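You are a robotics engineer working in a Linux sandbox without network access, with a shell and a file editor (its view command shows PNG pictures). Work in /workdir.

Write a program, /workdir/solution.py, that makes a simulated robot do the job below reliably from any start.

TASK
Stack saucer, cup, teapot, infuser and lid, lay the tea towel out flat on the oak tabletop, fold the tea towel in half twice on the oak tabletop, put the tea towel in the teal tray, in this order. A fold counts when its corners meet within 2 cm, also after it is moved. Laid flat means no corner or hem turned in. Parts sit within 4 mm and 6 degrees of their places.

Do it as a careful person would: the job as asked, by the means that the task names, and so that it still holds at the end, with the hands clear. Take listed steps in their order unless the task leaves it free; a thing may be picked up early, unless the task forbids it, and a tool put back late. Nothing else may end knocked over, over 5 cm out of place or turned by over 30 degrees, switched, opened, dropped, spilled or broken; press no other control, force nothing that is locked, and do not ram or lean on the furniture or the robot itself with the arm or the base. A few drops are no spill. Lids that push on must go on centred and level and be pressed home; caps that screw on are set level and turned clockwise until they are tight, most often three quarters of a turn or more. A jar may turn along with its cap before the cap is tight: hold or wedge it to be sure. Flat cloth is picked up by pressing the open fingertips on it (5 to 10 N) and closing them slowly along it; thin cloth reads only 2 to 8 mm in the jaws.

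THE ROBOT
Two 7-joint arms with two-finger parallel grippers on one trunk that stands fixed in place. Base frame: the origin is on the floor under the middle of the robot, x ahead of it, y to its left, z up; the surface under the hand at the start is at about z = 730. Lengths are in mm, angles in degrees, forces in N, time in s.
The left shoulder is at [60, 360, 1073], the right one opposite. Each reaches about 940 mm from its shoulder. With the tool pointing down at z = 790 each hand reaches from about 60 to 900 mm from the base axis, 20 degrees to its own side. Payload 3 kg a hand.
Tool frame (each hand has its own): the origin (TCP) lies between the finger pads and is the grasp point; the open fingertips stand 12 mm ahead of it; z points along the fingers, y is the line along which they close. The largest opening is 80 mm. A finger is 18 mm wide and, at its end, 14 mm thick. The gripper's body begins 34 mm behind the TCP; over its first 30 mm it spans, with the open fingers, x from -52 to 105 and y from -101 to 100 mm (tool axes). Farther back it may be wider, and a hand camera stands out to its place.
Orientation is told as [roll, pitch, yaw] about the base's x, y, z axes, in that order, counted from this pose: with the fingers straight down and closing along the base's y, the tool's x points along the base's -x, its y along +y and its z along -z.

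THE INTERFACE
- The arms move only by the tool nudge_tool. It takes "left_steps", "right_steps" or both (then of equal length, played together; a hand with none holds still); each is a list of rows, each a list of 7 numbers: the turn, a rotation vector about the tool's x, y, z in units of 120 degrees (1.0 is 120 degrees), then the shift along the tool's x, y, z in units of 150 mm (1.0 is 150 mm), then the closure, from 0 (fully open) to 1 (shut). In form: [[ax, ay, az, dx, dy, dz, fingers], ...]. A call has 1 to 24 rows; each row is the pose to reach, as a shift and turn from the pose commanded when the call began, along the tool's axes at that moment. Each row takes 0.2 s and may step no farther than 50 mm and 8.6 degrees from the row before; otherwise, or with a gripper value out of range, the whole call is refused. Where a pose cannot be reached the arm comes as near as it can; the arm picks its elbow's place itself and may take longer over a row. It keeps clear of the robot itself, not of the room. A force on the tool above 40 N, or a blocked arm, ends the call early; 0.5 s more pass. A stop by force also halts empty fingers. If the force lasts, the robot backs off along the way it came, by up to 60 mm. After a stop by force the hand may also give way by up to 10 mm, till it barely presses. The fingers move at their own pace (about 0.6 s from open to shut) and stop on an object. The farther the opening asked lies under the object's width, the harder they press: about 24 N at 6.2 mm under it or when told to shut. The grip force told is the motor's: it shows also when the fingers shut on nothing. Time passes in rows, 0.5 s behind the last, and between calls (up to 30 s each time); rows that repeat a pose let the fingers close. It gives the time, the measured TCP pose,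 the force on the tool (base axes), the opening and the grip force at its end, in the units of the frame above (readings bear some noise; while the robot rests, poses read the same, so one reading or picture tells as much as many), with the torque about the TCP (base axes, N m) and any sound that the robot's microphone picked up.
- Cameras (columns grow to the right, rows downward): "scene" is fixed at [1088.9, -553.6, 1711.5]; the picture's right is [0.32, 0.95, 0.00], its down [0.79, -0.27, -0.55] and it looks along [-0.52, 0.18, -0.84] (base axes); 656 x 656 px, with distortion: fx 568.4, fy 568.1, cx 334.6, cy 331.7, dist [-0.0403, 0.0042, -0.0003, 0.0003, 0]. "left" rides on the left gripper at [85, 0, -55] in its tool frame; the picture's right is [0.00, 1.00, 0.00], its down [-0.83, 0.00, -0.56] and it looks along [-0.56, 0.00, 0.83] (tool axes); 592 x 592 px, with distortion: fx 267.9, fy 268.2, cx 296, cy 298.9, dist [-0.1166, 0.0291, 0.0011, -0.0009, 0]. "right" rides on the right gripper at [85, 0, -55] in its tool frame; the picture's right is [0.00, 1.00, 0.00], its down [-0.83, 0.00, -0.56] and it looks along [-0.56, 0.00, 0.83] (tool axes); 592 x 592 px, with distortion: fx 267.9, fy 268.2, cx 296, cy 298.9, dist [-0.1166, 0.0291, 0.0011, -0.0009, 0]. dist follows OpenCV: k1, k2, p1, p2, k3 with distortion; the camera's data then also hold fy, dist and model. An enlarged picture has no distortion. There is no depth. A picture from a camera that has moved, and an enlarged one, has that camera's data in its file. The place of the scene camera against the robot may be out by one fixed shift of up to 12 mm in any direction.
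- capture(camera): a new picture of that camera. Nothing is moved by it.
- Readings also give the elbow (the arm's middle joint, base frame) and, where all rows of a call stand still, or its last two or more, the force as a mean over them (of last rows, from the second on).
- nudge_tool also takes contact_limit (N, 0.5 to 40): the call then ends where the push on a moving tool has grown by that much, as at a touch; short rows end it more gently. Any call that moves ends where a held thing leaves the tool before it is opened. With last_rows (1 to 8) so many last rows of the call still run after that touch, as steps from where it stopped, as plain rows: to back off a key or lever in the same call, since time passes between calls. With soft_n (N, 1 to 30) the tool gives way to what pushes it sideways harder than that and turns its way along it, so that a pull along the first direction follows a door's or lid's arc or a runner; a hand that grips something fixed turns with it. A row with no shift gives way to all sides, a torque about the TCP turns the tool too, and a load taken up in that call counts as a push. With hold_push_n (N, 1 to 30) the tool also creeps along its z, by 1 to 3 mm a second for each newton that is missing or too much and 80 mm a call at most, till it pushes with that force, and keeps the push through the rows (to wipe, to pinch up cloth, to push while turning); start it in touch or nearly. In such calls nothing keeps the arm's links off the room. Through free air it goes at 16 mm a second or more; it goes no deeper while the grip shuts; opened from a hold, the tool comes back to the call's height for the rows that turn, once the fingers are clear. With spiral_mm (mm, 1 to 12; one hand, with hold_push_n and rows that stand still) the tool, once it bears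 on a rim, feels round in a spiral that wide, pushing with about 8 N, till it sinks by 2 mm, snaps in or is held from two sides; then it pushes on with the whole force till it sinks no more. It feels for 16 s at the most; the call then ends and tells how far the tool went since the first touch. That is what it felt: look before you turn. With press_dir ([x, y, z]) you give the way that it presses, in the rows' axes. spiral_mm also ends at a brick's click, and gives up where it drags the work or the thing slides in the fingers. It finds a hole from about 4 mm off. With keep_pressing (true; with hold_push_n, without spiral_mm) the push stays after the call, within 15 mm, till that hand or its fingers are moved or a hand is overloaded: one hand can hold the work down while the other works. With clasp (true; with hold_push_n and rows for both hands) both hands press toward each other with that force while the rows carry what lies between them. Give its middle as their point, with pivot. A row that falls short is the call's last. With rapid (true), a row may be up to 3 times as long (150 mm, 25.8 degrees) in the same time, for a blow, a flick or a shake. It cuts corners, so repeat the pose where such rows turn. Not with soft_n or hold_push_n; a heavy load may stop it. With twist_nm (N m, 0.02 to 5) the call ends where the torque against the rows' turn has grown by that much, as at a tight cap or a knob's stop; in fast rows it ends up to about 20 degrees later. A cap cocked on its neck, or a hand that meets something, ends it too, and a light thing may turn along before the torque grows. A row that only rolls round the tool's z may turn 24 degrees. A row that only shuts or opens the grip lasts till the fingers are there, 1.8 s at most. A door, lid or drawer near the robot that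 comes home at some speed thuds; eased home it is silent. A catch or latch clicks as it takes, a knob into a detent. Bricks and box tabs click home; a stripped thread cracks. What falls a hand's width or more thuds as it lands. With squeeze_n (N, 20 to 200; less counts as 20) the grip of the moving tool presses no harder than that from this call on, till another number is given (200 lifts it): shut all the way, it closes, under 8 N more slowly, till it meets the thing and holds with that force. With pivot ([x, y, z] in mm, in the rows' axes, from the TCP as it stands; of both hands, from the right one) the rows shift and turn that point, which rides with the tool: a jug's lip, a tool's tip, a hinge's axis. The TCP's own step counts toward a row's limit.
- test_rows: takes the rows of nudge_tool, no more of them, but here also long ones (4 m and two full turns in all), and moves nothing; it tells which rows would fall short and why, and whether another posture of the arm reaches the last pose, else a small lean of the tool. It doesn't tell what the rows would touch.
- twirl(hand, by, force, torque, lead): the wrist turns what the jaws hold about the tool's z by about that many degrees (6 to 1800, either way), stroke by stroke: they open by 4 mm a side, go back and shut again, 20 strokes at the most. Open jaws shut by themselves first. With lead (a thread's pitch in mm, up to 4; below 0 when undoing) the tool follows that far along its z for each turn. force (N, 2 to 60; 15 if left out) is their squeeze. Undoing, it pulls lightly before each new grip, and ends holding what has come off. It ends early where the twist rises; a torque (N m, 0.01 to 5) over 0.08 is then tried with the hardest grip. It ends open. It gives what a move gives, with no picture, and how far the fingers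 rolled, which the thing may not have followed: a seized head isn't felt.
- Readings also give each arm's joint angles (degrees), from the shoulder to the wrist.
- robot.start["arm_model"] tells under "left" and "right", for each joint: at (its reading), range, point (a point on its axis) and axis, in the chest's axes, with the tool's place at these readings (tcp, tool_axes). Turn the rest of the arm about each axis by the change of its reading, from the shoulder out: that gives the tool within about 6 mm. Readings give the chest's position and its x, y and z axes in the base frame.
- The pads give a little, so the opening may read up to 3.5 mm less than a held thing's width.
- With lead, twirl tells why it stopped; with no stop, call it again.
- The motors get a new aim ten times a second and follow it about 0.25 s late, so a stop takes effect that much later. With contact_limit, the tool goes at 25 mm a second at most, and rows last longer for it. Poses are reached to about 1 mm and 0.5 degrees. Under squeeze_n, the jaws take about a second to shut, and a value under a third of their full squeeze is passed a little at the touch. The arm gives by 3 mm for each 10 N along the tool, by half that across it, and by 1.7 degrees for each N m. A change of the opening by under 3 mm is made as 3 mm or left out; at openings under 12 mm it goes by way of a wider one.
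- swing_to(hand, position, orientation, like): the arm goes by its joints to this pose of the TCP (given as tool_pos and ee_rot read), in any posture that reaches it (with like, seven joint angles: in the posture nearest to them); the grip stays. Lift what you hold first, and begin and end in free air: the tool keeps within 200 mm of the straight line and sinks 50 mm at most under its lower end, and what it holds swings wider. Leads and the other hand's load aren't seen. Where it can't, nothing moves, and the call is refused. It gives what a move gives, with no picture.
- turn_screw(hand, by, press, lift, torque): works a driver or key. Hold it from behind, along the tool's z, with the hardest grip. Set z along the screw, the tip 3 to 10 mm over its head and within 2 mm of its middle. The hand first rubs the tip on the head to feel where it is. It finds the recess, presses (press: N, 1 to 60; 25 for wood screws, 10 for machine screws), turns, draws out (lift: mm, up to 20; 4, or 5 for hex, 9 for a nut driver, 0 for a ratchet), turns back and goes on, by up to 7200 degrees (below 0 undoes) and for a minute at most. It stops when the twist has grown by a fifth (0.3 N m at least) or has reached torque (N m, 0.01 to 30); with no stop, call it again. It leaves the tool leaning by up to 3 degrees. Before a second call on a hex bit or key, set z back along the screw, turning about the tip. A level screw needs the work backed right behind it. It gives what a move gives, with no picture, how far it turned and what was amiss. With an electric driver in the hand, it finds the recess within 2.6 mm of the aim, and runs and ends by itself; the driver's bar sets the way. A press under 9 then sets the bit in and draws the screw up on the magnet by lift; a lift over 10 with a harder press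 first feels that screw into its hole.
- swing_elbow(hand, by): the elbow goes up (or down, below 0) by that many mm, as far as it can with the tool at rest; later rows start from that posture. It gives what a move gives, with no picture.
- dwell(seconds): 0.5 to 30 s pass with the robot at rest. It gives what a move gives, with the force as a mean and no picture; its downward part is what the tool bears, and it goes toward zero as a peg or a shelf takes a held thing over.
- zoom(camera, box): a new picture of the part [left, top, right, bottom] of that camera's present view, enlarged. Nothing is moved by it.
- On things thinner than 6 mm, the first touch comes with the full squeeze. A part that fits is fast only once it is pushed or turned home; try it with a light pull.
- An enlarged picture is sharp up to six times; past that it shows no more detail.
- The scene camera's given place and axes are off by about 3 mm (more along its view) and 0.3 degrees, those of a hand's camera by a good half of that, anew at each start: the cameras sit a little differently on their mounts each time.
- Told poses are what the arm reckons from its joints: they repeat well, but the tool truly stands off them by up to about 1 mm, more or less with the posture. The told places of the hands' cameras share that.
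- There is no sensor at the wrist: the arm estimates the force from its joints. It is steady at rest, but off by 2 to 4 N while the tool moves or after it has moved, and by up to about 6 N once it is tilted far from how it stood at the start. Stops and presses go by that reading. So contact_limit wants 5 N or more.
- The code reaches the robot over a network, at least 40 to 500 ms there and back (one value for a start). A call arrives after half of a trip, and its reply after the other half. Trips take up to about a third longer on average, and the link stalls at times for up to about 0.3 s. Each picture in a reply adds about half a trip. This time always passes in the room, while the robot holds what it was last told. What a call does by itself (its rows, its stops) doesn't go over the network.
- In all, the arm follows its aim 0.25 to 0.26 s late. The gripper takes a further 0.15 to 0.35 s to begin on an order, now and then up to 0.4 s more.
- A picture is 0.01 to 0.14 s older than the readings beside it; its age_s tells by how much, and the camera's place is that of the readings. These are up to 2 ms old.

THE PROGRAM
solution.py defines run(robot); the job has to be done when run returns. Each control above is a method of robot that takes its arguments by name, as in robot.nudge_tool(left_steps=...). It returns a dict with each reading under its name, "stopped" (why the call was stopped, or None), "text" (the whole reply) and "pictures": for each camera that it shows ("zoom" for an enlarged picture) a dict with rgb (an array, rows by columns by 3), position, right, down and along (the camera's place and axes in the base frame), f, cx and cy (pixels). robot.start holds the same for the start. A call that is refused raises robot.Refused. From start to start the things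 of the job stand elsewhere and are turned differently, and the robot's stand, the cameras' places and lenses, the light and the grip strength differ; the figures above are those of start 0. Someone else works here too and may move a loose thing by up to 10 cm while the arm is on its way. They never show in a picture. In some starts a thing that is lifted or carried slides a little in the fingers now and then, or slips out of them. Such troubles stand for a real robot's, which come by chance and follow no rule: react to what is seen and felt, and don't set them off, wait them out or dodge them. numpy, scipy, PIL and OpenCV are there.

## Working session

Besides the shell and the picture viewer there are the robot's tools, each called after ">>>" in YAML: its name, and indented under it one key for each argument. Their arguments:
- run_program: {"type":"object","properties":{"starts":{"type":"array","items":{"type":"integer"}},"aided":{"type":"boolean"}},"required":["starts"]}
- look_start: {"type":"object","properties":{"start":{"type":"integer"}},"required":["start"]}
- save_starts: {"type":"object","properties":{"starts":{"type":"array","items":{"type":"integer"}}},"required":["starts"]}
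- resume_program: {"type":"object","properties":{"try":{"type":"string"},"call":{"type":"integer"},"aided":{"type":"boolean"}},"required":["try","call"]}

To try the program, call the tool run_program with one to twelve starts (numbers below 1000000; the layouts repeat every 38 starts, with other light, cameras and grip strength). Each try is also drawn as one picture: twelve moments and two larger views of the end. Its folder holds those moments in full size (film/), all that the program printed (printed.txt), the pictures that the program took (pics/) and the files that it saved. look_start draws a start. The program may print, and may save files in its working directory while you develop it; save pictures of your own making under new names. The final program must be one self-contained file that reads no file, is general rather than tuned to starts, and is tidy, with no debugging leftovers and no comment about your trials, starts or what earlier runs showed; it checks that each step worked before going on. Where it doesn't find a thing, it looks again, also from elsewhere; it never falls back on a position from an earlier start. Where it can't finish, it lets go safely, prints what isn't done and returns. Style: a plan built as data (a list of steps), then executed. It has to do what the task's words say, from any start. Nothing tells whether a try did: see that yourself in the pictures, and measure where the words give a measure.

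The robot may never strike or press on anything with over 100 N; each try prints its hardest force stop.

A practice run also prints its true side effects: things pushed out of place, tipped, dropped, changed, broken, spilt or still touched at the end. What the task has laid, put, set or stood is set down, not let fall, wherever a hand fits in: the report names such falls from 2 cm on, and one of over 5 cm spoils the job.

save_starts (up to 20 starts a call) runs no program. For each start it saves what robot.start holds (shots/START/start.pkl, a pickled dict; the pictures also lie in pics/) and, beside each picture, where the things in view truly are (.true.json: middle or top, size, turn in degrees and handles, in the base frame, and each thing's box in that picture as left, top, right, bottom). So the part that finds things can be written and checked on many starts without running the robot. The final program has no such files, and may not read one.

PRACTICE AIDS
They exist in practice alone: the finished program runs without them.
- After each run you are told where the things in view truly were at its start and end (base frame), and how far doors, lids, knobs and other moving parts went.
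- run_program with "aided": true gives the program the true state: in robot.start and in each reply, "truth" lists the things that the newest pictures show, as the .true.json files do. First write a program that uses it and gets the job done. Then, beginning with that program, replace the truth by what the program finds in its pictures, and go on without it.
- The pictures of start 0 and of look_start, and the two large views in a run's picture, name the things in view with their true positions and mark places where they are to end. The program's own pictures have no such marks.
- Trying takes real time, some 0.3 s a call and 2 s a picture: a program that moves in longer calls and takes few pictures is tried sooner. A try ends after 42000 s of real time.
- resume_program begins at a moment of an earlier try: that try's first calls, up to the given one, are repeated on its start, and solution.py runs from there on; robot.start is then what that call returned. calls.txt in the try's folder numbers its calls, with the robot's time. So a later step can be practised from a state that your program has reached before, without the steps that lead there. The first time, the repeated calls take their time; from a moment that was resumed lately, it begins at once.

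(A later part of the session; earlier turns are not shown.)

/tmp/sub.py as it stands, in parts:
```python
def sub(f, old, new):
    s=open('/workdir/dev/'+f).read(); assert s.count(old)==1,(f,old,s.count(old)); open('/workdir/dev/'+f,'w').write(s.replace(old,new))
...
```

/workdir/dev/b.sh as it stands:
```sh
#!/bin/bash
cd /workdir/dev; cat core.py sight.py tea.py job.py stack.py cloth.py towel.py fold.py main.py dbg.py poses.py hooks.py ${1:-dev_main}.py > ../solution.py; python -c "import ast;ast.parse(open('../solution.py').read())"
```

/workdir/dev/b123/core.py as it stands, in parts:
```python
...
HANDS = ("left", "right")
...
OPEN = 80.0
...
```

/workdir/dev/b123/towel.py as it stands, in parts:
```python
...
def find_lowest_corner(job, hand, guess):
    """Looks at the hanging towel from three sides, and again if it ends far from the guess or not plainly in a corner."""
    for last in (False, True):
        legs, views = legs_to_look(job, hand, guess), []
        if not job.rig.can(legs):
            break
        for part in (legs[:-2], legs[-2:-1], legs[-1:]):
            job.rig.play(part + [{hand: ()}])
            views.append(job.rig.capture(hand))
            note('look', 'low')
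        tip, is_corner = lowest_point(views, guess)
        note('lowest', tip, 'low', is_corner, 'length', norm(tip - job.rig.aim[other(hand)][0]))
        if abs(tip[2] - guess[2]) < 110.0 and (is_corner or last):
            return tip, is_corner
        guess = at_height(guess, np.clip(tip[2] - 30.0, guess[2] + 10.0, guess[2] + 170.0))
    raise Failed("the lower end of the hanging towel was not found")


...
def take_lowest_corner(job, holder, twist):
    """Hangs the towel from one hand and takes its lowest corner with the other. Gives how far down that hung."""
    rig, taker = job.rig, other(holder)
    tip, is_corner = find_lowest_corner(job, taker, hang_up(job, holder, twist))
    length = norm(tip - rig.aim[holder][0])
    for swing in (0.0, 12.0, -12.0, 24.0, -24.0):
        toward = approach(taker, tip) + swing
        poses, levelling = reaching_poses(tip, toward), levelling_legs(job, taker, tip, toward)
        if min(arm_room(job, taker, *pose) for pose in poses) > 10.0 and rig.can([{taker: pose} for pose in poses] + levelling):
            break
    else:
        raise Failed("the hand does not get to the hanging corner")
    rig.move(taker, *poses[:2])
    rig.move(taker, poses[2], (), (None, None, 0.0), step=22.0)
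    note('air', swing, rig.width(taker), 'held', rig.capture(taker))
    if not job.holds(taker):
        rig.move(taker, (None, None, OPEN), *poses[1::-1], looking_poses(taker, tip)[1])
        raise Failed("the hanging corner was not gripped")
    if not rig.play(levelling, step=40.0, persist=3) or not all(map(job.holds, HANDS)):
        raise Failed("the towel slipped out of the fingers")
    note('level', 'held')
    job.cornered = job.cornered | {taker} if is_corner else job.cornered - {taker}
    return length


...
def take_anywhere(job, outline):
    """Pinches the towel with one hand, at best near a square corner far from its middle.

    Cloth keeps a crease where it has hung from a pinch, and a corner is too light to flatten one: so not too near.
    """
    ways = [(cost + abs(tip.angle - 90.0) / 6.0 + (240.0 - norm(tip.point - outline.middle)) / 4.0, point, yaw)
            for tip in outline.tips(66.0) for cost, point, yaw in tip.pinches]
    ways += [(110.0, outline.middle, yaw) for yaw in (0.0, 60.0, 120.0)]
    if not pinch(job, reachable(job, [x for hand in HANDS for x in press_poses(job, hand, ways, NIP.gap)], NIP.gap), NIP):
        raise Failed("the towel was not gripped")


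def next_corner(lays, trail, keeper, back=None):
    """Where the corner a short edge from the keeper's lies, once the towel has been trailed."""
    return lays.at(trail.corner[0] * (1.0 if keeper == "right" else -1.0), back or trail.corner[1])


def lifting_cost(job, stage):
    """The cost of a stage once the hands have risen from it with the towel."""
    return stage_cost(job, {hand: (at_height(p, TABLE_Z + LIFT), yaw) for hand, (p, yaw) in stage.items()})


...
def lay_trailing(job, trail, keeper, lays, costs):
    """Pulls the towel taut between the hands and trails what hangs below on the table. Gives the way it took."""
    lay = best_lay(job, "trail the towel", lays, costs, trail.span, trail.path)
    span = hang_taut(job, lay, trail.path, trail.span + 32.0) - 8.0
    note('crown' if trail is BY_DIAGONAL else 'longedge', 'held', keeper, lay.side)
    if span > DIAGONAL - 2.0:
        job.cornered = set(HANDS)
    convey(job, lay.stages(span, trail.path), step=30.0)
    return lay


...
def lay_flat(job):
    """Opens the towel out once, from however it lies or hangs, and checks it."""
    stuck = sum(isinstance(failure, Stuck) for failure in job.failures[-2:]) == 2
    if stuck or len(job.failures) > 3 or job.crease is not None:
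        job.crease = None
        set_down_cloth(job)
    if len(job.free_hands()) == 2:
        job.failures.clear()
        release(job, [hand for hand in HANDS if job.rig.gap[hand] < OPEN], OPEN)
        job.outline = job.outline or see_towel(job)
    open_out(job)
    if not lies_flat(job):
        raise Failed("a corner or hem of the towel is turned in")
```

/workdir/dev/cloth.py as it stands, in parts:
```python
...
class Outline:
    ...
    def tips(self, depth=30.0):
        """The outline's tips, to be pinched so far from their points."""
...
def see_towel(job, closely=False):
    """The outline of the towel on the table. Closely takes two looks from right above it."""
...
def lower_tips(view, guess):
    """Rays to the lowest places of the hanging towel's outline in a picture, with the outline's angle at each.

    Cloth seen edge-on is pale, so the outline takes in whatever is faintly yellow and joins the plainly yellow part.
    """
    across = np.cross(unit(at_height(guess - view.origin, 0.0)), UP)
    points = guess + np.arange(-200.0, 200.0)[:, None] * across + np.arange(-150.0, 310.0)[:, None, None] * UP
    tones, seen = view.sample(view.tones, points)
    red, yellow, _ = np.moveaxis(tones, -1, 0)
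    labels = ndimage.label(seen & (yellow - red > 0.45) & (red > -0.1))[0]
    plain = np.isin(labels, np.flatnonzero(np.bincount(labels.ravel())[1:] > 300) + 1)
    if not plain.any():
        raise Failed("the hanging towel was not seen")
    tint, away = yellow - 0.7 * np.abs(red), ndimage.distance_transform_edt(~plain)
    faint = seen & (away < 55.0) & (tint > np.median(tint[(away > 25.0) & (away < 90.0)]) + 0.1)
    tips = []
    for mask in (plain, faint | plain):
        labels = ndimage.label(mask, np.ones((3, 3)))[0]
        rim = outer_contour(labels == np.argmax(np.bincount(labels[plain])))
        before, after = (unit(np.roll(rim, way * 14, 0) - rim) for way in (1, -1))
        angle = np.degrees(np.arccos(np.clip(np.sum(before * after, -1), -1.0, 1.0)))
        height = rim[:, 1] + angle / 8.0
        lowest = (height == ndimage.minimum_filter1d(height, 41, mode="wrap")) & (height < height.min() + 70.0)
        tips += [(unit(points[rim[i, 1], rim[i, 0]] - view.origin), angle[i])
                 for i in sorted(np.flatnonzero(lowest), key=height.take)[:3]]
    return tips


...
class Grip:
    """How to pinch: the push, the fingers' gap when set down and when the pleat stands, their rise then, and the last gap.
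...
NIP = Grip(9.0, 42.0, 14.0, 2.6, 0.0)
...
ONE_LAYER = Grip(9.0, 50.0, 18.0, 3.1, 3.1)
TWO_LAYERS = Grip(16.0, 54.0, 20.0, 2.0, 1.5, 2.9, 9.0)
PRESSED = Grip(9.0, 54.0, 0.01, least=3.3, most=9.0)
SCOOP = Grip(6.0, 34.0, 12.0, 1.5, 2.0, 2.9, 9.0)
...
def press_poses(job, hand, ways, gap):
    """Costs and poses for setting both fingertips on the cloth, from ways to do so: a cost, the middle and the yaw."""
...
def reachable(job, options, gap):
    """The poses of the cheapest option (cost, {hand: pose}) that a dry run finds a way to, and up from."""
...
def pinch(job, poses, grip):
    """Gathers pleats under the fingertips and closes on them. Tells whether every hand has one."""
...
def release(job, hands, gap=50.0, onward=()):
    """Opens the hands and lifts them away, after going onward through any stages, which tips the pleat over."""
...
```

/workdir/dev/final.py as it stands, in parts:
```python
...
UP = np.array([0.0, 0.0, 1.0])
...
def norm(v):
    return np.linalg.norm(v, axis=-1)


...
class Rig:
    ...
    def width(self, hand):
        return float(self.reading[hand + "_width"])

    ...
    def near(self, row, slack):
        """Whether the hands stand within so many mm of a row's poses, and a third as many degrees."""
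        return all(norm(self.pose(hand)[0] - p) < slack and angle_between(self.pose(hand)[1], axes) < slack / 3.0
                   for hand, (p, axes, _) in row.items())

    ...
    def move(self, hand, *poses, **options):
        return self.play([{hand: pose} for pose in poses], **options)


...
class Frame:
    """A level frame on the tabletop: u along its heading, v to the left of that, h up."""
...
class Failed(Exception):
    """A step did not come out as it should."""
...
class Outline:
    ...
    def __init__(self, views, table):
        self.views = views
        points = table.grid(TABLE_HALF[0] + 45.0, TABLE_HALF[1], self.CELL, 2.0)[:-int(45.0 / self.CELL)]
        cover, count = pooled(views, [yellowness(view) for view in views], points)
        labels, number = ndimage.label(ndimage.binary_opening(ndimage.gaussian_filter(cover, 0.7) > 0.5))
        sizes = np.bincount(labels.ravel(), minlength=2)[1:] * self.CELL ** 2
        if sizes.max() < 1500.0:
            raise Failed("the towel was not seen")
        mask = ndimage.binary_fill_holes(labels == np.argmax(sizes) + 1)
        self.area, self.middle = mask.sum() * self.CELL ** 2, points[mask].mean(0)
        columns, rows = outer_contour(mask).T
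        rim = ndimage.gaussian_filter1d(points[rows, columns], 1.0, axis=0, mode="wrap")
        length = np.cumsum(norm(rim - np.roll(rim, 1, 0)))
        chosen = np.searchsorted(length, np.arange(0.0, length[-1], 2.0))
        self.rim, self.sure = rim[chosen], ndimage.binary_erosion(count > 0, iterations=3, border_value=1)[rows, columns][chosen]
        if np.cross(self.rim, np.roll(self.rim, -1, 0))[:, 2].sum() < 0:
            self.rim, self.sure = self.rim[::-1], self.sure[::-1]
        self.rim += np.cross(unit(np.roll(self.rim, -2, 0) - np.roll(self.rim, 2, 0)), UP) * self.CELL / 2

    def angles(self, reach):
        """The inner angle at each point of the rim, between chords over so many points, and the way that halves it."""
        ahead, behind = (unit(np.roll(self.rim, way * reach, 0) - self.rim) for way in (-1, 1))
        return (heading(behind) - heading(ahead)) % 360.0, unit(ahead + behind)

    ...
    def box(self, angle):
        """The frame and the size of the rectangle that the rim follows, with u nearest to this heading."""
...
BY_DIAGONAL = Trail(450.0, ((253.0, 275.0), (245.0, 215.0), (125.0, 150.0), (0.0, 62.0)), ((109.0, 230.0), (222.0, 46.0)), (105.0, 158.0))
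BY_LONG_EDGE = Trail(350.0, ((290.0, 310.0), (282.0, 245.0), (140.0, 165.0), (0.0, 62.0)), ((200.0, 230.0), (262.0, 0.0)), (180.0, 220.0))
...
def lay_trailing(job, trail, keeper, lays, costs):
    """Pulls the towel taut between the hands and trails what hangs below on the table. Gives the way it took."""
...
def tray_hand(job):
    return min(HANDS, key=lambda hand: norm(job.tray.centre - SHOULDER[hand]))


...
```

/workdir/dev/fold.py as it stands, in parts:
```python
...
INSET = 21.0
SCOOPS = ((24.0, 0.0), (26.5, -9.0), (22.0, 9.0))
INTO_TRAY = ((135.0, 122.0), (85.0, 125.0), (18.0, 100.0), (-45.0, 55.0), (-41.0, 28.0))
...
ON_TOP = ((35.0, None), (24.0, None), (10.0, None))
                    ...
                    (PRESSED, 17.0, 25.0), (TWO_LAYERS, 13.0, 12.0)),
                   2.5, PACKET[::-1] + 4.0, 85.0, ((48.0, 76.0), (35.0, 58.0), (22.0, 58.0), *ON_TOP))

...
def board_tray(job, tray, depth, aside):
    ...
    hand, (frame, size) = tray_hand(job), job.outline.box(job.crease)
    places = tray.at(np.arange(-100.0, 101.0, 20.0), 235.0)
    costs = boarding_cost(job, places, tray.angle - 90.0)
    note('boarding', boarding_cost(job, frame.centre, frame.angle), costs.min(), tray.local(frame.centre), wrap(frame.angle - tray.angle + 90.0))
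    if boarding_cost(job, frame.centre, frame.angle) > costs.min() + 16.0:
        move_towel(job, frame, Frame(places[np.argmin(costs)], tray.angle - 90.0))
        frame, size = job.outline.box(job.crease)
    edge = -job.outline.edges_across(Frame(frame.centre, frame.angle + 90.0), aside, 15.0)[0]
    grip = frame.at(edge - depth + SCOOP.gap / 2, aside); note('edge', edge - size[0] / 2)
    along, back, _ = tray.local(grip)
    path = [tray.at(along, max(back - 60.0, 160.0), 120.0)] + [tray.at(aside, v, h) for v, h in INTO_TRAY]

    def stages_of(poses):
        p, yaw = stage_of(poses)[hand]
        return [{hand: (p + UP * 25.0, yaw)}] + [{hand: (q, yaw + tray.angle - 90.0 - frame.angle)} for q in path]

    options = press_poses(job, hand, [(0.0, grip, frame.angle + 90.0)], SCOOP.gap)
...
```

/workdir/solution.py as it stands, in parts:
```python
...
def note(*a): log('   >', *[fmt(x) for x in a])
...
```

```bash
cd /workdir; grep -n "^class .*\(Failed\|Exception\)" -A2 dev/*.py | grep -v final | head -20
python - <<'E'
exec(open('/tmp/sub.py').read())
sub('fold.py','((48.0, 76.0), (35.0, 58.0), (22.0, 58.0), *ON_TOP)','((35.0, 58.0), (22.0, 58.0), *ON_TOP)')
sub('fold.py','SCOOPS = ((24.0, 0.0), (26.5, -9.0), (22.0, 9.0))','SCOOPS = ((24.0, 0.0), (26.5, -9.0), (25.0, 12.0), (27.5, -20.0), (23.0, 22.0))')
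sub('cloth.py','TWO_LAYERS = Grip(16.0, 54.0, 20.0, 2.0, 1.5, 2.9, 9.0)','TWO_LAYERS = Grip(16.0, 54.0, 20.0, 2.0, 1.5, 2.9, 7.0)')
sub('cloth.py','least=3.3, most=9.0)','least=3.3, most=8.0)')
sub('cloth.py','raise Failed("the hanging towel was not seen")','raise Bunched("the hanging towel was not seen")')
sub('towel.py','''    raise Failed("the lower end of the hanging towel was not found")''','''    raise Bunched("the lower end of the hanging towel was not found")''')
sub('towel.py','''    length = norm(tip - rig.aim[holder][0])
    for swing''','''    length = norm(tip - rig.aim[holder][0])
    if length < 225.0:
        raise Bunched("the towel hangs in a bunch")
    for swing''')
sub('towel.py','''    Cloth keeps a crease where it has hung from a pinch, and a corner is too light to flatten one: so not too near.
    """
    ways = [(cost + abs(tip.angle - 90.0) / 6.0 + (240.0 - norm(tip.point - outline.middle)) / 4.0, point, yaw)
            for tip in outline.tips(66.0) for cost, point, yaw in tip.pinches]
    ways += [(110.0, outline.middle, yaw) for yaw in (0.0, 60.0, 120.0)]
    if not pinch(job, reachable(job, [x for hand in HANDS for x in press_poses(job, hand, ways, NIP.gap)], NIP.gap), NIP):
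        raise Failed("the towel was not gripped")
''','''    Cloth keeps a crease where it has hung from a pinch, and a corner is too light to flatten one: so not too near.
    A thick pinch holds many layers, which would not fall open, and is made again elsewhere.
    """
    tried = []
    for depth, thickest in ((66.0, 5.0), (48.0, 5.0), (36.0, np.inf)):
        ways = [(cost + abs(tip.angle - 90.0) / 6.0 + (240.0 - norm(tip.point - outline.middle)) / 4.0, point, yaw)
                for tip in outline.tips(depth) for cost, point, yaw in tip.pinches]
        ways += [(110.0, outline.middle, yaw) for yaw in (0.0, 60.0, 120.0)]
        ways = [(cost + 50.0 * any(norm(point - place) < 45.0 for place in tried), point, yaw) for cost, point, yaw in ways]
        poses = reachable(job, [x for hand in HANDS for x in press_poses(job, hand, ways, NIP.gap)], NIP.gap)
        (hand, (place, _)), = poses.items()
        if pinch(job, poses, NIP) and job.rig.width(hand) < thickest:
            return
        tried.append(place)
        release(job, [hand], OPEN)
        outline = see_towel(job)
    raise Failed("the towel was not gripped")
''')
sub('towel.py','''    if stuck or len(job.failures) > 3 or job.crease is not None:''','''    bunched = any(isinstance(failure, Bunched) for failure in job.failures[-1:])
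    if stuck or bunched or len(job.failures) > 3 or job.crease is not None:''')
E
grep -n "Bunched" dev/*.py | grep -v final; grep -n "lowest" runs/1[12]*/log.txt | wc -l; grep -h "FAILED lay" runs/1[12]*/log.txt | sed 's/.*out flat //; s/ [0-9.]*$//' | sort | uniq -c | sort -rn
```

```text
--
--
--
dev/job.py:8:class Failed(Exception):
dev/job.py-9-    """A step did not come out as it should."""
dev/job.py-10-
--
dev/job.py:12:class Stuck(Failed):
dev/job.py-13-    """The arms find no way to go on from where they are."""
dev/job.py-14-
--
dev/job.py:16:class Lost(Failed):
dev/job.py-17-    """A thing is nowhere on the table, so trying again is of no use."""
dev/job.py-18-
dev/cloth.py:167:        raise Bunched("the hanging towel was not seen")
dev/towel.py:72:    raise Bunched("the lower end of the hanging towel was not found")
dev/towel.py:95:        raise Bunched("the towel hangs in a bunch")
dev/towel.py:629:    bunched = any(isinstance(failure, Bunched) for failure in job.failures[-1:])
276
     18 a corner or hem of the towel is turned in
     13 the towel's next corner did not show
     10 the hanging corner was not gripped
      8 the towel did not open on the table
      6 the towel was not gripped by both hands
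      6 the lower end of the hanging towel was not found
      5 the towel slipped out of the fingers
      4 the hanging towel was not seen
      2 the towel was not gripped
      2 the towel did not hang open
      2 no place was found to hang the towel
      1 the hand does not get to the hanging corner
      1 no way was found to spread the towel
      1 no hand gets to where it could look from
```

```bash
cd /workdir; python - <<'E'
exec(open('/tmp/sub.py').read())
sub('job.py','''class Lost(Failed):''','''class Bunched(Failed):
    """The towel does not fall open from the grip that it hangs by."""


class Lost(Failed):''')
E
python dev/tidy.py 8400; cp dev/final.py solution.py; wc -l solution.py; (cd /tmp; timeout 300 python /workdir/dev/mock.py 3 | tail -8); cat dev/mock.py | head -100
```

```text
2725 solution.py
Not done: put the infuser in the teapot
Not done: put the lid on the infuser
Not done: find where the teal tray leaves room
Not done: lay the tea towel out flat
Not done: fold the tea towel in half
Not done: fold the tea towel in half again
Not done: put the tea towel in the teal tray
3 state heap sim s 10 calls 6 cpu 1
# smoke test of solution.py on a kinematics-free mock robot: python dev/mock.py START [-v]
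import sys, pickle, json, inspect as insp, numpy as np, cv2, time
from scipy.spatial.transform import Rotation
G={'__name__':'sol'}; exec(compile(open('/workdir/solution.py').read(),'solution.py','exec'),G)
globals().update({k:G[k] for k in ('Frame','TOOL_DOWN','CAMERA_AT','CAMERA_AXES','UP','Placing','PARTS','bearing','norm','unit','at_height')})
N=int(sys.argv[1]); S=pickle.load(open('/workdir/shots/%d/start.pkl'%N,'rb')); T={}
for c in ('scene','left','right'):
    d=json.load(open('/workdir/shots/%d/pics/000_%s.true.json'%(N,c)))
    for t in (d if isinstance(d,list) else d['things']): T[t['name']]=t
t=T['oak tabletop']; TB=Frame(np.array(t.get('top',t.get('centre')),float),t['yaw']+90)
def rect(u,v,a,b): return TB.at(u+np.array([-a,a,a,-a])/2,v+np.array([-b,-b,b,b])/2)
class Mock:
    class Refused(Exception): pass
    def __init__(s):
        s.start=dict(S,truth=list(T.values())); s.r={k:v for k,v in S.items() if k not in('pictures','truth')}; s.t=0; s.state='heap'; s.rounds=0; s.calls=0
        s.pose={h:(np.array(S[h+'_tool_pos'],float),Rotation.from_euler('xyz',S[h+'_ee_rot'],degrees=True).as_matrix()@TOOL_DOWN) for h in('left','right')}
    def reply(s,stopped=None,**k):
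        for h,(p,a) in s.pose.items(): s.r[h+'_tool_pos']=p.round(2).tolist(); s.r[h+'_ee_rot']=Rotation.from_matrix(a@TOOL_DOWN).as_euler('xyz',degrees=True).round(2).tolist()
        s.r['time_s']=round(s.t,1); s.calls+=1; return dict(s.r,stopped=stopped,text='',**k)
    def frames(s): return {f.function:f.frame.f_locals for f in insp.stack(0)}
    def nudge_tool(s,**k):
        F=s.frames(); stopped=None
        for h in('left','right'):
            rows=k.get(h+'_steps')
            if not rows: continue
            R=np.array(rows); assert 1<=len(R)<=24 and R.shape[1]==7 and np.isfinite(R).all()
            assert norm(np.diff(np.vstack([np.zeros(3),R[:,3:6]*150]),axis=0)).max()<=(150.01 if k.get('rapid') else 50.01)
            q=Rotation.from_rotvec(np.vstack([np.zeros(3),R[:,:3]*120]),degrees=True); d=(q[:-1].inv()*q[1:]).as_rotvec(degrees=True)
            assert np.all((norm(d)<(25.8 if k.get('rapid') else 8.61))|((norm(d[:,:2])<1e-3)&(norm(d)<24))),d
            p,a=s.pose[h]; r=R[-1].copy()
            if 'stretch' in F: stopped='touch'; r[3:6]*=max(0,1-(30 if F['stretch']['longest']>400 else 60)/2/norm(r[3:6]*150))
            if 'lower' in F and 'contact_limit' in k: stopped='touch'; r[3:6]*=1-F['lower']['beyond']/norm(r[3:6]*150)
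            p,a=p+a@r[3:6]*150,a@q[-1].as_matrix()
            if 'hold_push_n' in k: p=at_height(p,744.)
            s.pose[h]=(p,a); w=80*(1-r[6]); part=next((f['part'] for f in F.values() if isinstance(f.get('part'),G['Part'])),None)
            s.r[h+'_width']=w if w>1 else part.jaws[1] if part and part.jaws else 2.0
            if 1<w<2.5 or (w<1 and 'fold_again' in F): s.r[h+'_width']=4.3
            s.r[h+'_elbow']=G['posed_balls'](h,p,a)[8].tolist(); s.r[h+'_finger_force']=20. if w<4.5 else 0.
            if 'lay_fold' in F: s.lay=(F['lay_fold'].get('lay'),0)
        s.t+=0.2*len(R)+0.8
        if 'release' in F and F['release']['hands']: s.dropped=s.pose[F['release']['hands'][0]][0]
        if 'spread' in F and 'stretch' in F: s.rounds+=1
        for name in('spread','draw_onto_table','fold_across','fold_again','put_away'):
            if name in F and 'release' in F and 'move_towel' not in F: s.state=name
        return s.reply(stopped)
    def test_rows(s,**k):
        assert all(len(v)<=24 for v in k.values()); return {'text':''}
    def swing_to(s,**k): return s.reply()
    def swing_elbow(s,**k): return s.reply()
    def dwell(s,**k): return s.reply()
    def towel(s):
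        F=s.frames()
        if 'take_next_corner' in F:
            f=F['take_next_corner']; tip=at_height(f['places'][max(f['places'])],730); p=at_height(f['held'],730); w=np.cross(UP,unit(p-tip))*np.sign(np.cross(p-tip,TB.u)[2])*150
            return np.array([tip,p,tip+w])
        J=G['JOB'][0]
        if 'spread' in F: return rect(-120,G['lane'](J),330,270)
        if 'gathered_width' in F: return F['gathered_width']['frame'].at(np.array([-99,99,99,-99]),np.array([-120,-120,120,120]))
        def fr(a,b): return Frame(J.towel,J.crease).at(np.array([-a,a,a,-a])/2,np.array([-b,-b,b,b])/2)
        if s.state=='draw_onto_table' and s.rounds==1: return np.array([TB.at(-276,-160),TB.at(60,-160),TB.at(116,-100),TB.at(116,110),TB.at(-276,110)])
        if s.state=='fold_across' or (s.state=='fold_again' and 'bring_within_reach' in F): return fr(199,275)
        if s.state=='fold_again': return fr(140,198)
        if s.state=='put_away': return G['tray_frame'](J).at(np.array([-99,99,99,-99]),np.array([-70,-70,70,70]))
        if s.state=='heap': return TB.at([-70,-105,-20,80,-10],[30,-75,-40,100,70])
        return rect(-120,G['lane'](J),340,270) if s.state=='spread' else rect(-80,G['lane'](J),397,273)
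    def capture(s,camera,name=None):
        pic=dict(S['pictures'][camera])
        if camera!='scene':
            p,a=s.pose[camera]; ax=CAMERA_AXES@a.T; pic.update(position=p+a@CAMERA_AT,right=ax[0],down=ax[1],along=ax[2])
        n=pic['rgb'].shape[0]; px=np.stack(np.meshgrid(np.arange(n),np.arange(n)),-1).reshape(-1,1,2).astype(np.float32)
        xy=cv2.undistortPoints(px,np.array([[pic['f'],0,pic['cx']],[0,pic['fy'],pic['cy']],[0,0,1]]),np.array(pic['dist'],float))[:,0]
        ray=np.c_[xy,np.ones(len(xy))]@np.array([pic['right'],pic['down'],pic['along']]); o=np.array(pic['position'])
        rgb=np.full((n*n,3),90,np.uint8)
        for poly,h,col in((rect(0,0,572,840),0,(185,144,98)),(rect(-71,278,350,240),14,(150,95,62)),(rect(-80,-300,250,182),35,(50,125,125)),(s.towel(),2,(190,200,70))):
            P=o+ray*((730+h-o[2])/np.minimum(ray[:,2:],-1e-3)); m=np.zeros((1500,1500),np.uint8)
            cv2.fillPoly(m,[((poly[:,:2]+[200,900])*16).astype(np.int32)],1,shift=4); ij=np.clip(np.round(P[:,:2]+[200,900]),0,1499).astype(int)
            rgb[m[ij[:,1],ij[:,0]]>0]=col
        F=s.frames()
        if 'take_lowest_corner' in F:
            top=s.pose[F['take_lowest_corner']['holder']][0]; L=400 if F['take_short_edge']['count']==0 else 450; tip=top+[40,-30,-L]
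            V=G['View'](dict(pic,rgb=np.zeros((n,n,3),np.uint8))); m=np.full((n,n,3),90,np.uint8)
            for poly in ([tip,tip+[60,60,80],tip+[0,0,200],tip+[-60,-60,80]],): cv2.fillPoly(m,[V.project(np.array(poly)).astype(np.int32)],(190,200,70))
            rgb=m
        pic['rgb']=rgb.reshape(n,n,3); return s.reply(pictures={name or camera:pic})
    def zoom(s,camera,box): return s.capture(camera,'zoom')
AT=[(-176,230),(-41,230),(47,307),(-106,353),(-193,353)]
G['search_parts']=lambda views,parts,table,taken=():{p:Placing(TB.at(*AT[PARTS.index(p)],4.),UP) for p in parts}
G['handle_heading']=lambda v,p,pl: pl.handle or TB.angle+90
G['fit_part']=lambda v,p,g,search=6.:(Placing(g.foot.copy(),g.axis,g.handle),0.7)
G['mark_match']=lambda *a,**k:0.9
G['study']=lambda job:None; G['START']=N; G['LOOP']=False; G['LIMIT']=900
if 'log' in G:
    cv2.imwrite=lambda *a:None; G['os'].makedirs=lambda *a,**k:None; G['open']=lambda *a:open('/dev/null','wb')
    G['log']=lambda *a: print(*[(str(x)[-700:] if 'Traceback' in str(x) else str(x))[:1500 if 'Traceback' in str(x) else 200] for x in a]) if '-v' in sys.argv or any(k in ' '.join(map(str,a)) for k in('FAILED','Traceback')) else None
m=Mock(); t=time.time(); G['run'](m); print(N,'state',m.state,'sim s',round(m.t),'calls',m.calls,'cpu %.0f'%(time.time()-t))
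```

```bash
cd /workdir; cat > /tmp/lint.py <<'E'
import ast,sys,builtins,symtable,re
src=open(sys.argv[1]).read(); tree=ast.parse(src)
top=symtable.symtable(src,'s','exec')
defined={s.get_name() for s in top.get_symbols() if s.is_assigned() or s.is_imported() or s.is_namespace()}
used=set()
def walk(t):
    for s in t.get_symbols():
        if s.is_referenced() and (s.is_global() or t is top):
            used.add(s.get_name())
            if s.get_name() not in defined and not hasattr(builtins,s.get_name()): print('UNDEFINED',t.get_name(),s.get_name())
    if t.get_type()=='function':
        kids=set()
        def free(c):
            for x in c.get_symbols():
                if x.is_free(): kids.add(x.get_name())
            for k in c.get_children(): free(k)
        for c in t.get_children(): free(c)
        for s in t.get_symbols():
            if s.is_local() and not s.is_referenced() and s.get_name() not in kids and s.get_name() not in('_','self'): print('unused local',t.get_name(),s.get_name())
    for c in t.get_children(): walk(c)
walk(top)
print('unused globals',sorted(defined-used))
attrs={n.attr for n in ast.walk(tree) if isinstance(n,ast.Attribute)}
for c in ast.walk(tree):
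    if isinstance(c,ast.ClassDef):
        for f in c.body:
            if isinstance(f,ast.FunctionDef) and f.name not in attrs and not f.name.startswith('__'): print('unused method',c.name,f.name)
print('long lines',sum(len(l)>150 for l in src.split('\n')), max(map(len,src.split('\n'))))
for i,l in enumerate(src.split('\n')):
    if re.search(r'truth|\bopen\(|debug|trial|; |print\(',l): print(i+1,l.strip()[:140])
E
sleep 3; python /tmp/lint.py dev/final.py
```

```text
unused local genexpr .0
unused local genexpr .0
unused local hand_points gap
unused local genexpr .0
unused local genexpr .0
unused local genexpr .0
unused local genexpr .0
unused local genexpr .0
unused local genexpr .0
unused local move hand
unused local genexpr .0
unused local genexpr .0
unused local pooled points
unused local genexpr .0
unused local genexpr .0
unused local genexpr .0
unused local find_tray likeness
unused local mark_match kind
unused local fit_part smooth
unused local genexpr .0
unused local likely_places kind
unused local search_parts table
unused local search_parts kinds
unused local genexpr .0
unused local genexpr .0
unused local genexpr .0
unused local posts height
unused local genexpr .0
unused local genexpr .0
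unused local genexpr .0
unused local back_away arm
unused local genexpr .0
unused local genexpr .0
unused local search_stack around
unused local let_go axes
unused local genexpr .0
unused local __init__ number
unused local genexpr .0
unused local tips halving
unused local tips point
unused local genexpr .0
unused local genexpr .0
unused local genexpr .0
unused local genexpr .0
unused local genexpr .0
unused local asides lean
unused local asides slope
unused local genexpr .0
unused local headroom p
unused local headroom camera
unused local headroom across
unused local headroom heights
unused local genexpr .0
unused local candidate index
unused local candidate shape
unused local legs_through half
unused local legs_through middle
unused local genexpr .0
unused local genexpr .0
unused local genexpr .0
unused local raised hands
unused local raised h
unused local press_pairs job
unused local press_pairs ways
unused local press_pairs gap
unused local genexpr .0
unused local genexpr hand
unused local genexpr .0
unused local genexpr .0
unused local above gap
unused local touch_down h
unused local genexpr .0
unused local genexpr .0
unused local close_on_pleats grip
unused local close_on_pleats shift
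unused local close_on_pleats risen
unused local close_on_pleats give
unused local genexpr .0
unused local stretch outward
unused local looking_poses tip
unused local looking_poses side
unused local reaching_poses tip
unused local reaching_poses toward
unused local genexpr .0
unused local genexpr .0
unused local genexpr .0
unused local genexpr .0
unused local stages span
unused local stages back
unused local stages h
unused local genexpr .0
unused local best_lay twisting
unused local genexpr .0
unused local genexpr .0
unused local genexpr .0
unused local genexpr .0
unused local across_line line
unused local take_two limit
unused local take_two cost
unused local take_two turned
unused local take_two lifted
unused local genexpr .0
unused local genexpr .0
unused local edge_cost yaw
unused local edge_cost line
unused local genexpr .0
unused local genexpr .0
unused local lay_trailing keeper
unused local genexpr .0
unused local set_down_cloth yaws
unused local genexpr .0
unused local genexpr .0
unused local legs_of index
unused local genexpr .0
unused local far_edge middle
unused local stroke_out start
unused local stroke_out posts
unused local stroke_out ways
unused local genexpr .0
unused local genexpr .0
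unused local piece_cost job
unused local piece_cost middles
unused local piece_cost angles
unused local piece_cost size
unused local genexpr .0
unused local line_options angle
unused local line_options end
unused local genexpr .0
unused local genexpr .0
unused local genexpr .0
unused local genexpr .0
unused local prepare_fold frame
unused local prepare_fold shift
unused local board_tray size
unused local genexpr .0
unused globals ['run']
long lines 1 158
182 """How far the balls of two arms stay apart; a single point stands for a shoulder."""
348 short; persist goes on so many times.
530 """The tabletop's frame, with u pointing away from the robot; None if its edges don't show."""
542 """The frame of a tray's rim, with u along its length and away from the robot; None if it doesn't show."""
569 limbs: points (radius, height) on the handle; a negative radius is on the spout.
695 trial = placing(y)
696 return 2e-4 * (y[2:] @ y[2:]) - rim_match(view, gradient, part, trial.foot, trial.axis, 12.0)
725 """The likeliest placings of these parts that keep clear of each other; parts that don't show are left out."""
925 """A picture in white light; a camera's first one of the tabletop tells its colour cast."""
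1069 """The tool's pose on a part; side tells on which side of the tool the part's axis lies."""
1429 has not taken every layer; one thicker than most has doubled.
2702 print("While leaving:", failure)
2718 print("Could not %s: %s" % (step.what, failure))
2725 print("Not done:", step.what)
```

```bash
cd /workdir; sed -i "s/J=G\['JOB'\]\[0\]/J=F['run']['job']/" dev/mock.py; (cd /tmp; timeout 300 python /workdir/dev/mock.py 3 | tail -22); python - <<'E'
import ast
t=ast.parse(open('/workdir/dev/final.py').read())
for f in ast.walk(t):
    if isinstance(f,ast.FunctionDef):
        st={n.id for n in ast.walk(f) if isinstance(n,ast.Name) and isinstance(n.ctx,ast.Store)}|{a.arg for a in f.args.args}
        ld={n.id for n in ast.walk(f) if isinstance(n,ast.Name) and isinstance(n.ctx,ast.Load)}
        u=st-ld-{'_','self'}
        if u: print(f.name,u)
E
```

```text
Could not lay the tea towel out flat: a corner or hem of the towel is turned in
3 state put_away sim s 614 calls 327 cpu 34
let_go {'axes'}
lay_trailing {'keeper'}
board_tray {'size'}
__init__ {'number'}
```

```bash
cd /workdir; grep -n "def let_go" -A14 dev/stack.py; grep -n "lay_trailing" dev/towel.py; grep -n "frame, size = job.outline.box(job.crease)\|(frame, size) = tray_hand" dev/fold.py; awk 'length>150' dev/final.py
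```

```text
143:def let_go(job, hand, gap, rise=70.0):
144-    rig = job.rig
145-    p, axes = rig.aim[hand]
146-    rig.move(hand, (None, None, gap))
147-    rig.move(hand, (p + UP * 30.0,), (p + UP * rise,), step=30.0)
148-
149-
150-def pick(job, hand, part, p, axes):
151-    """Closes the hand on a part at a pose. Gives how far the tool stands from that pose, in its own axes."""
152-    rig, gap, wanted = job.rig, part.jaws[0], p
153-    job.park(other(hand))
154-    above = p + job.placings[part].axis * 20.0
155-    job.go({hand: (above + UP * 30.0, axes, gap)})
156-    clear = rig.move(hand, (above,), (), step=15.0, contact_limit=8.0)
157-    if clear and part is TEAPOT:
328:def lay_trailing(job, trail, keeper, lays, costs):
524:    lay = lay_trailing(job, BY_DIAGONAL, keeper, lays, costs)
530:    lay = lay_trailing(job, BY_LONG_EDGE, second, lays, costs)
84:    frame, size = job.outline.box(job.crease)
113:    frame, size = job.outline.box(job.crease)
185:    frame, size = job.outline.box(job.crease)
268:    hand, (frame, size) = tray_hand(job), job.outline.box(job.crease)
274:        frame, size = job.outline.box(job.crease)
    places = [(0.0, frame)] * (not tried) + [(moving[i, j, k], Frame(middles[i, j, 0], angles[k])) for i, j, k in zip(*np.unravel_index(order, moving.shape))]
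```

```bash
cd /workdir; python - <<'E'
exec(open('/tmp/sub.py').read())
sub('stack.py','''    p, axes = rig.aim[hand]
    rig.move(hand, (None, None, gap))
    rig.move(hand, (p + UP * 30.0,)''','''    p, _ = rig.aim[hand]
    rig.move(hand, (None, None, gap))
    rig.move(hand, (p + UP * 30.0,)''')
sub('towel.py','def lay_trailing(job, trail, keeper, lays, costs):','def lay_trailing(job, trail, lays, costs):')
sub('towel.py',"'held', keeper, lay.side)","'held', lay.side)")
sub('towel.py','lay_trailing(job, BY_DIAGONAL, keeper, lays, costs)','lay_trailing(job, BY_DIAGONAL, lays, costs)')
sub('towel.py','lay_trailing(job, BY_LONG_EDGE, second, lays, costs)','lay_trailing(job, BY_LONG_EDGE, lays, costs)')
sub('fold.py','hand, (frame, size) = tray_hand(job), job.outline.box(job.crease)','hand, (frame, _) = tray_hand(job), job.outline.box(job.crease)')
sub('fold.py','''        frame, size = job.outline.box(job.crease)
    edge = -job''','''        frame, _ = job.outline.box(job.crease)
    edge = -job''')
sub('fold.py',"; note('edge', edge - size[0] / 2)","")
sub('fold.py','''    places = [(0.0, frame)] * (not tried) + [(moving[i, j, k], Frame(middles[i, j, 0], angles[k])) for i, j, k in zip(*np.unravel_index(order, moving.shape))]
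''','''    places = [(0.0, frame)] * (not tried)
    places += [(moving[i, j, k], Frame(middles[i, j, 0], angles[k])) for i, j, k in zip(*np.unravel_index(order, moving.shape))]
''')
sub('cloth.py','labels, number = ndimage.label(','labels, _ = ndimage.label(')
E
python dev/tidy.py 7500; cp dev/final.py solution.py; python /tmp/lint.py solution.py | grep -v "unused local" | head -4; (cd /tmp; timeout 300 python /workdir/dev/mock.py 7 | tail -5); mkdir -p dev/b126; cp dev/{core,sight,tea,job,stack,cloth,towel,fold,main,final}.py dev/b126/
```

```text
unused globals ['run']
long lines 0 142
182 """How far the balls of two arms stay apart; a single point stands for a shoulder."""
348 short; persist goes on so many times.
Could not lay the tea towel out flat: a corner or hem of the towel is turned in
7 state put_away sim s 558 calls 292 cpu 34
```

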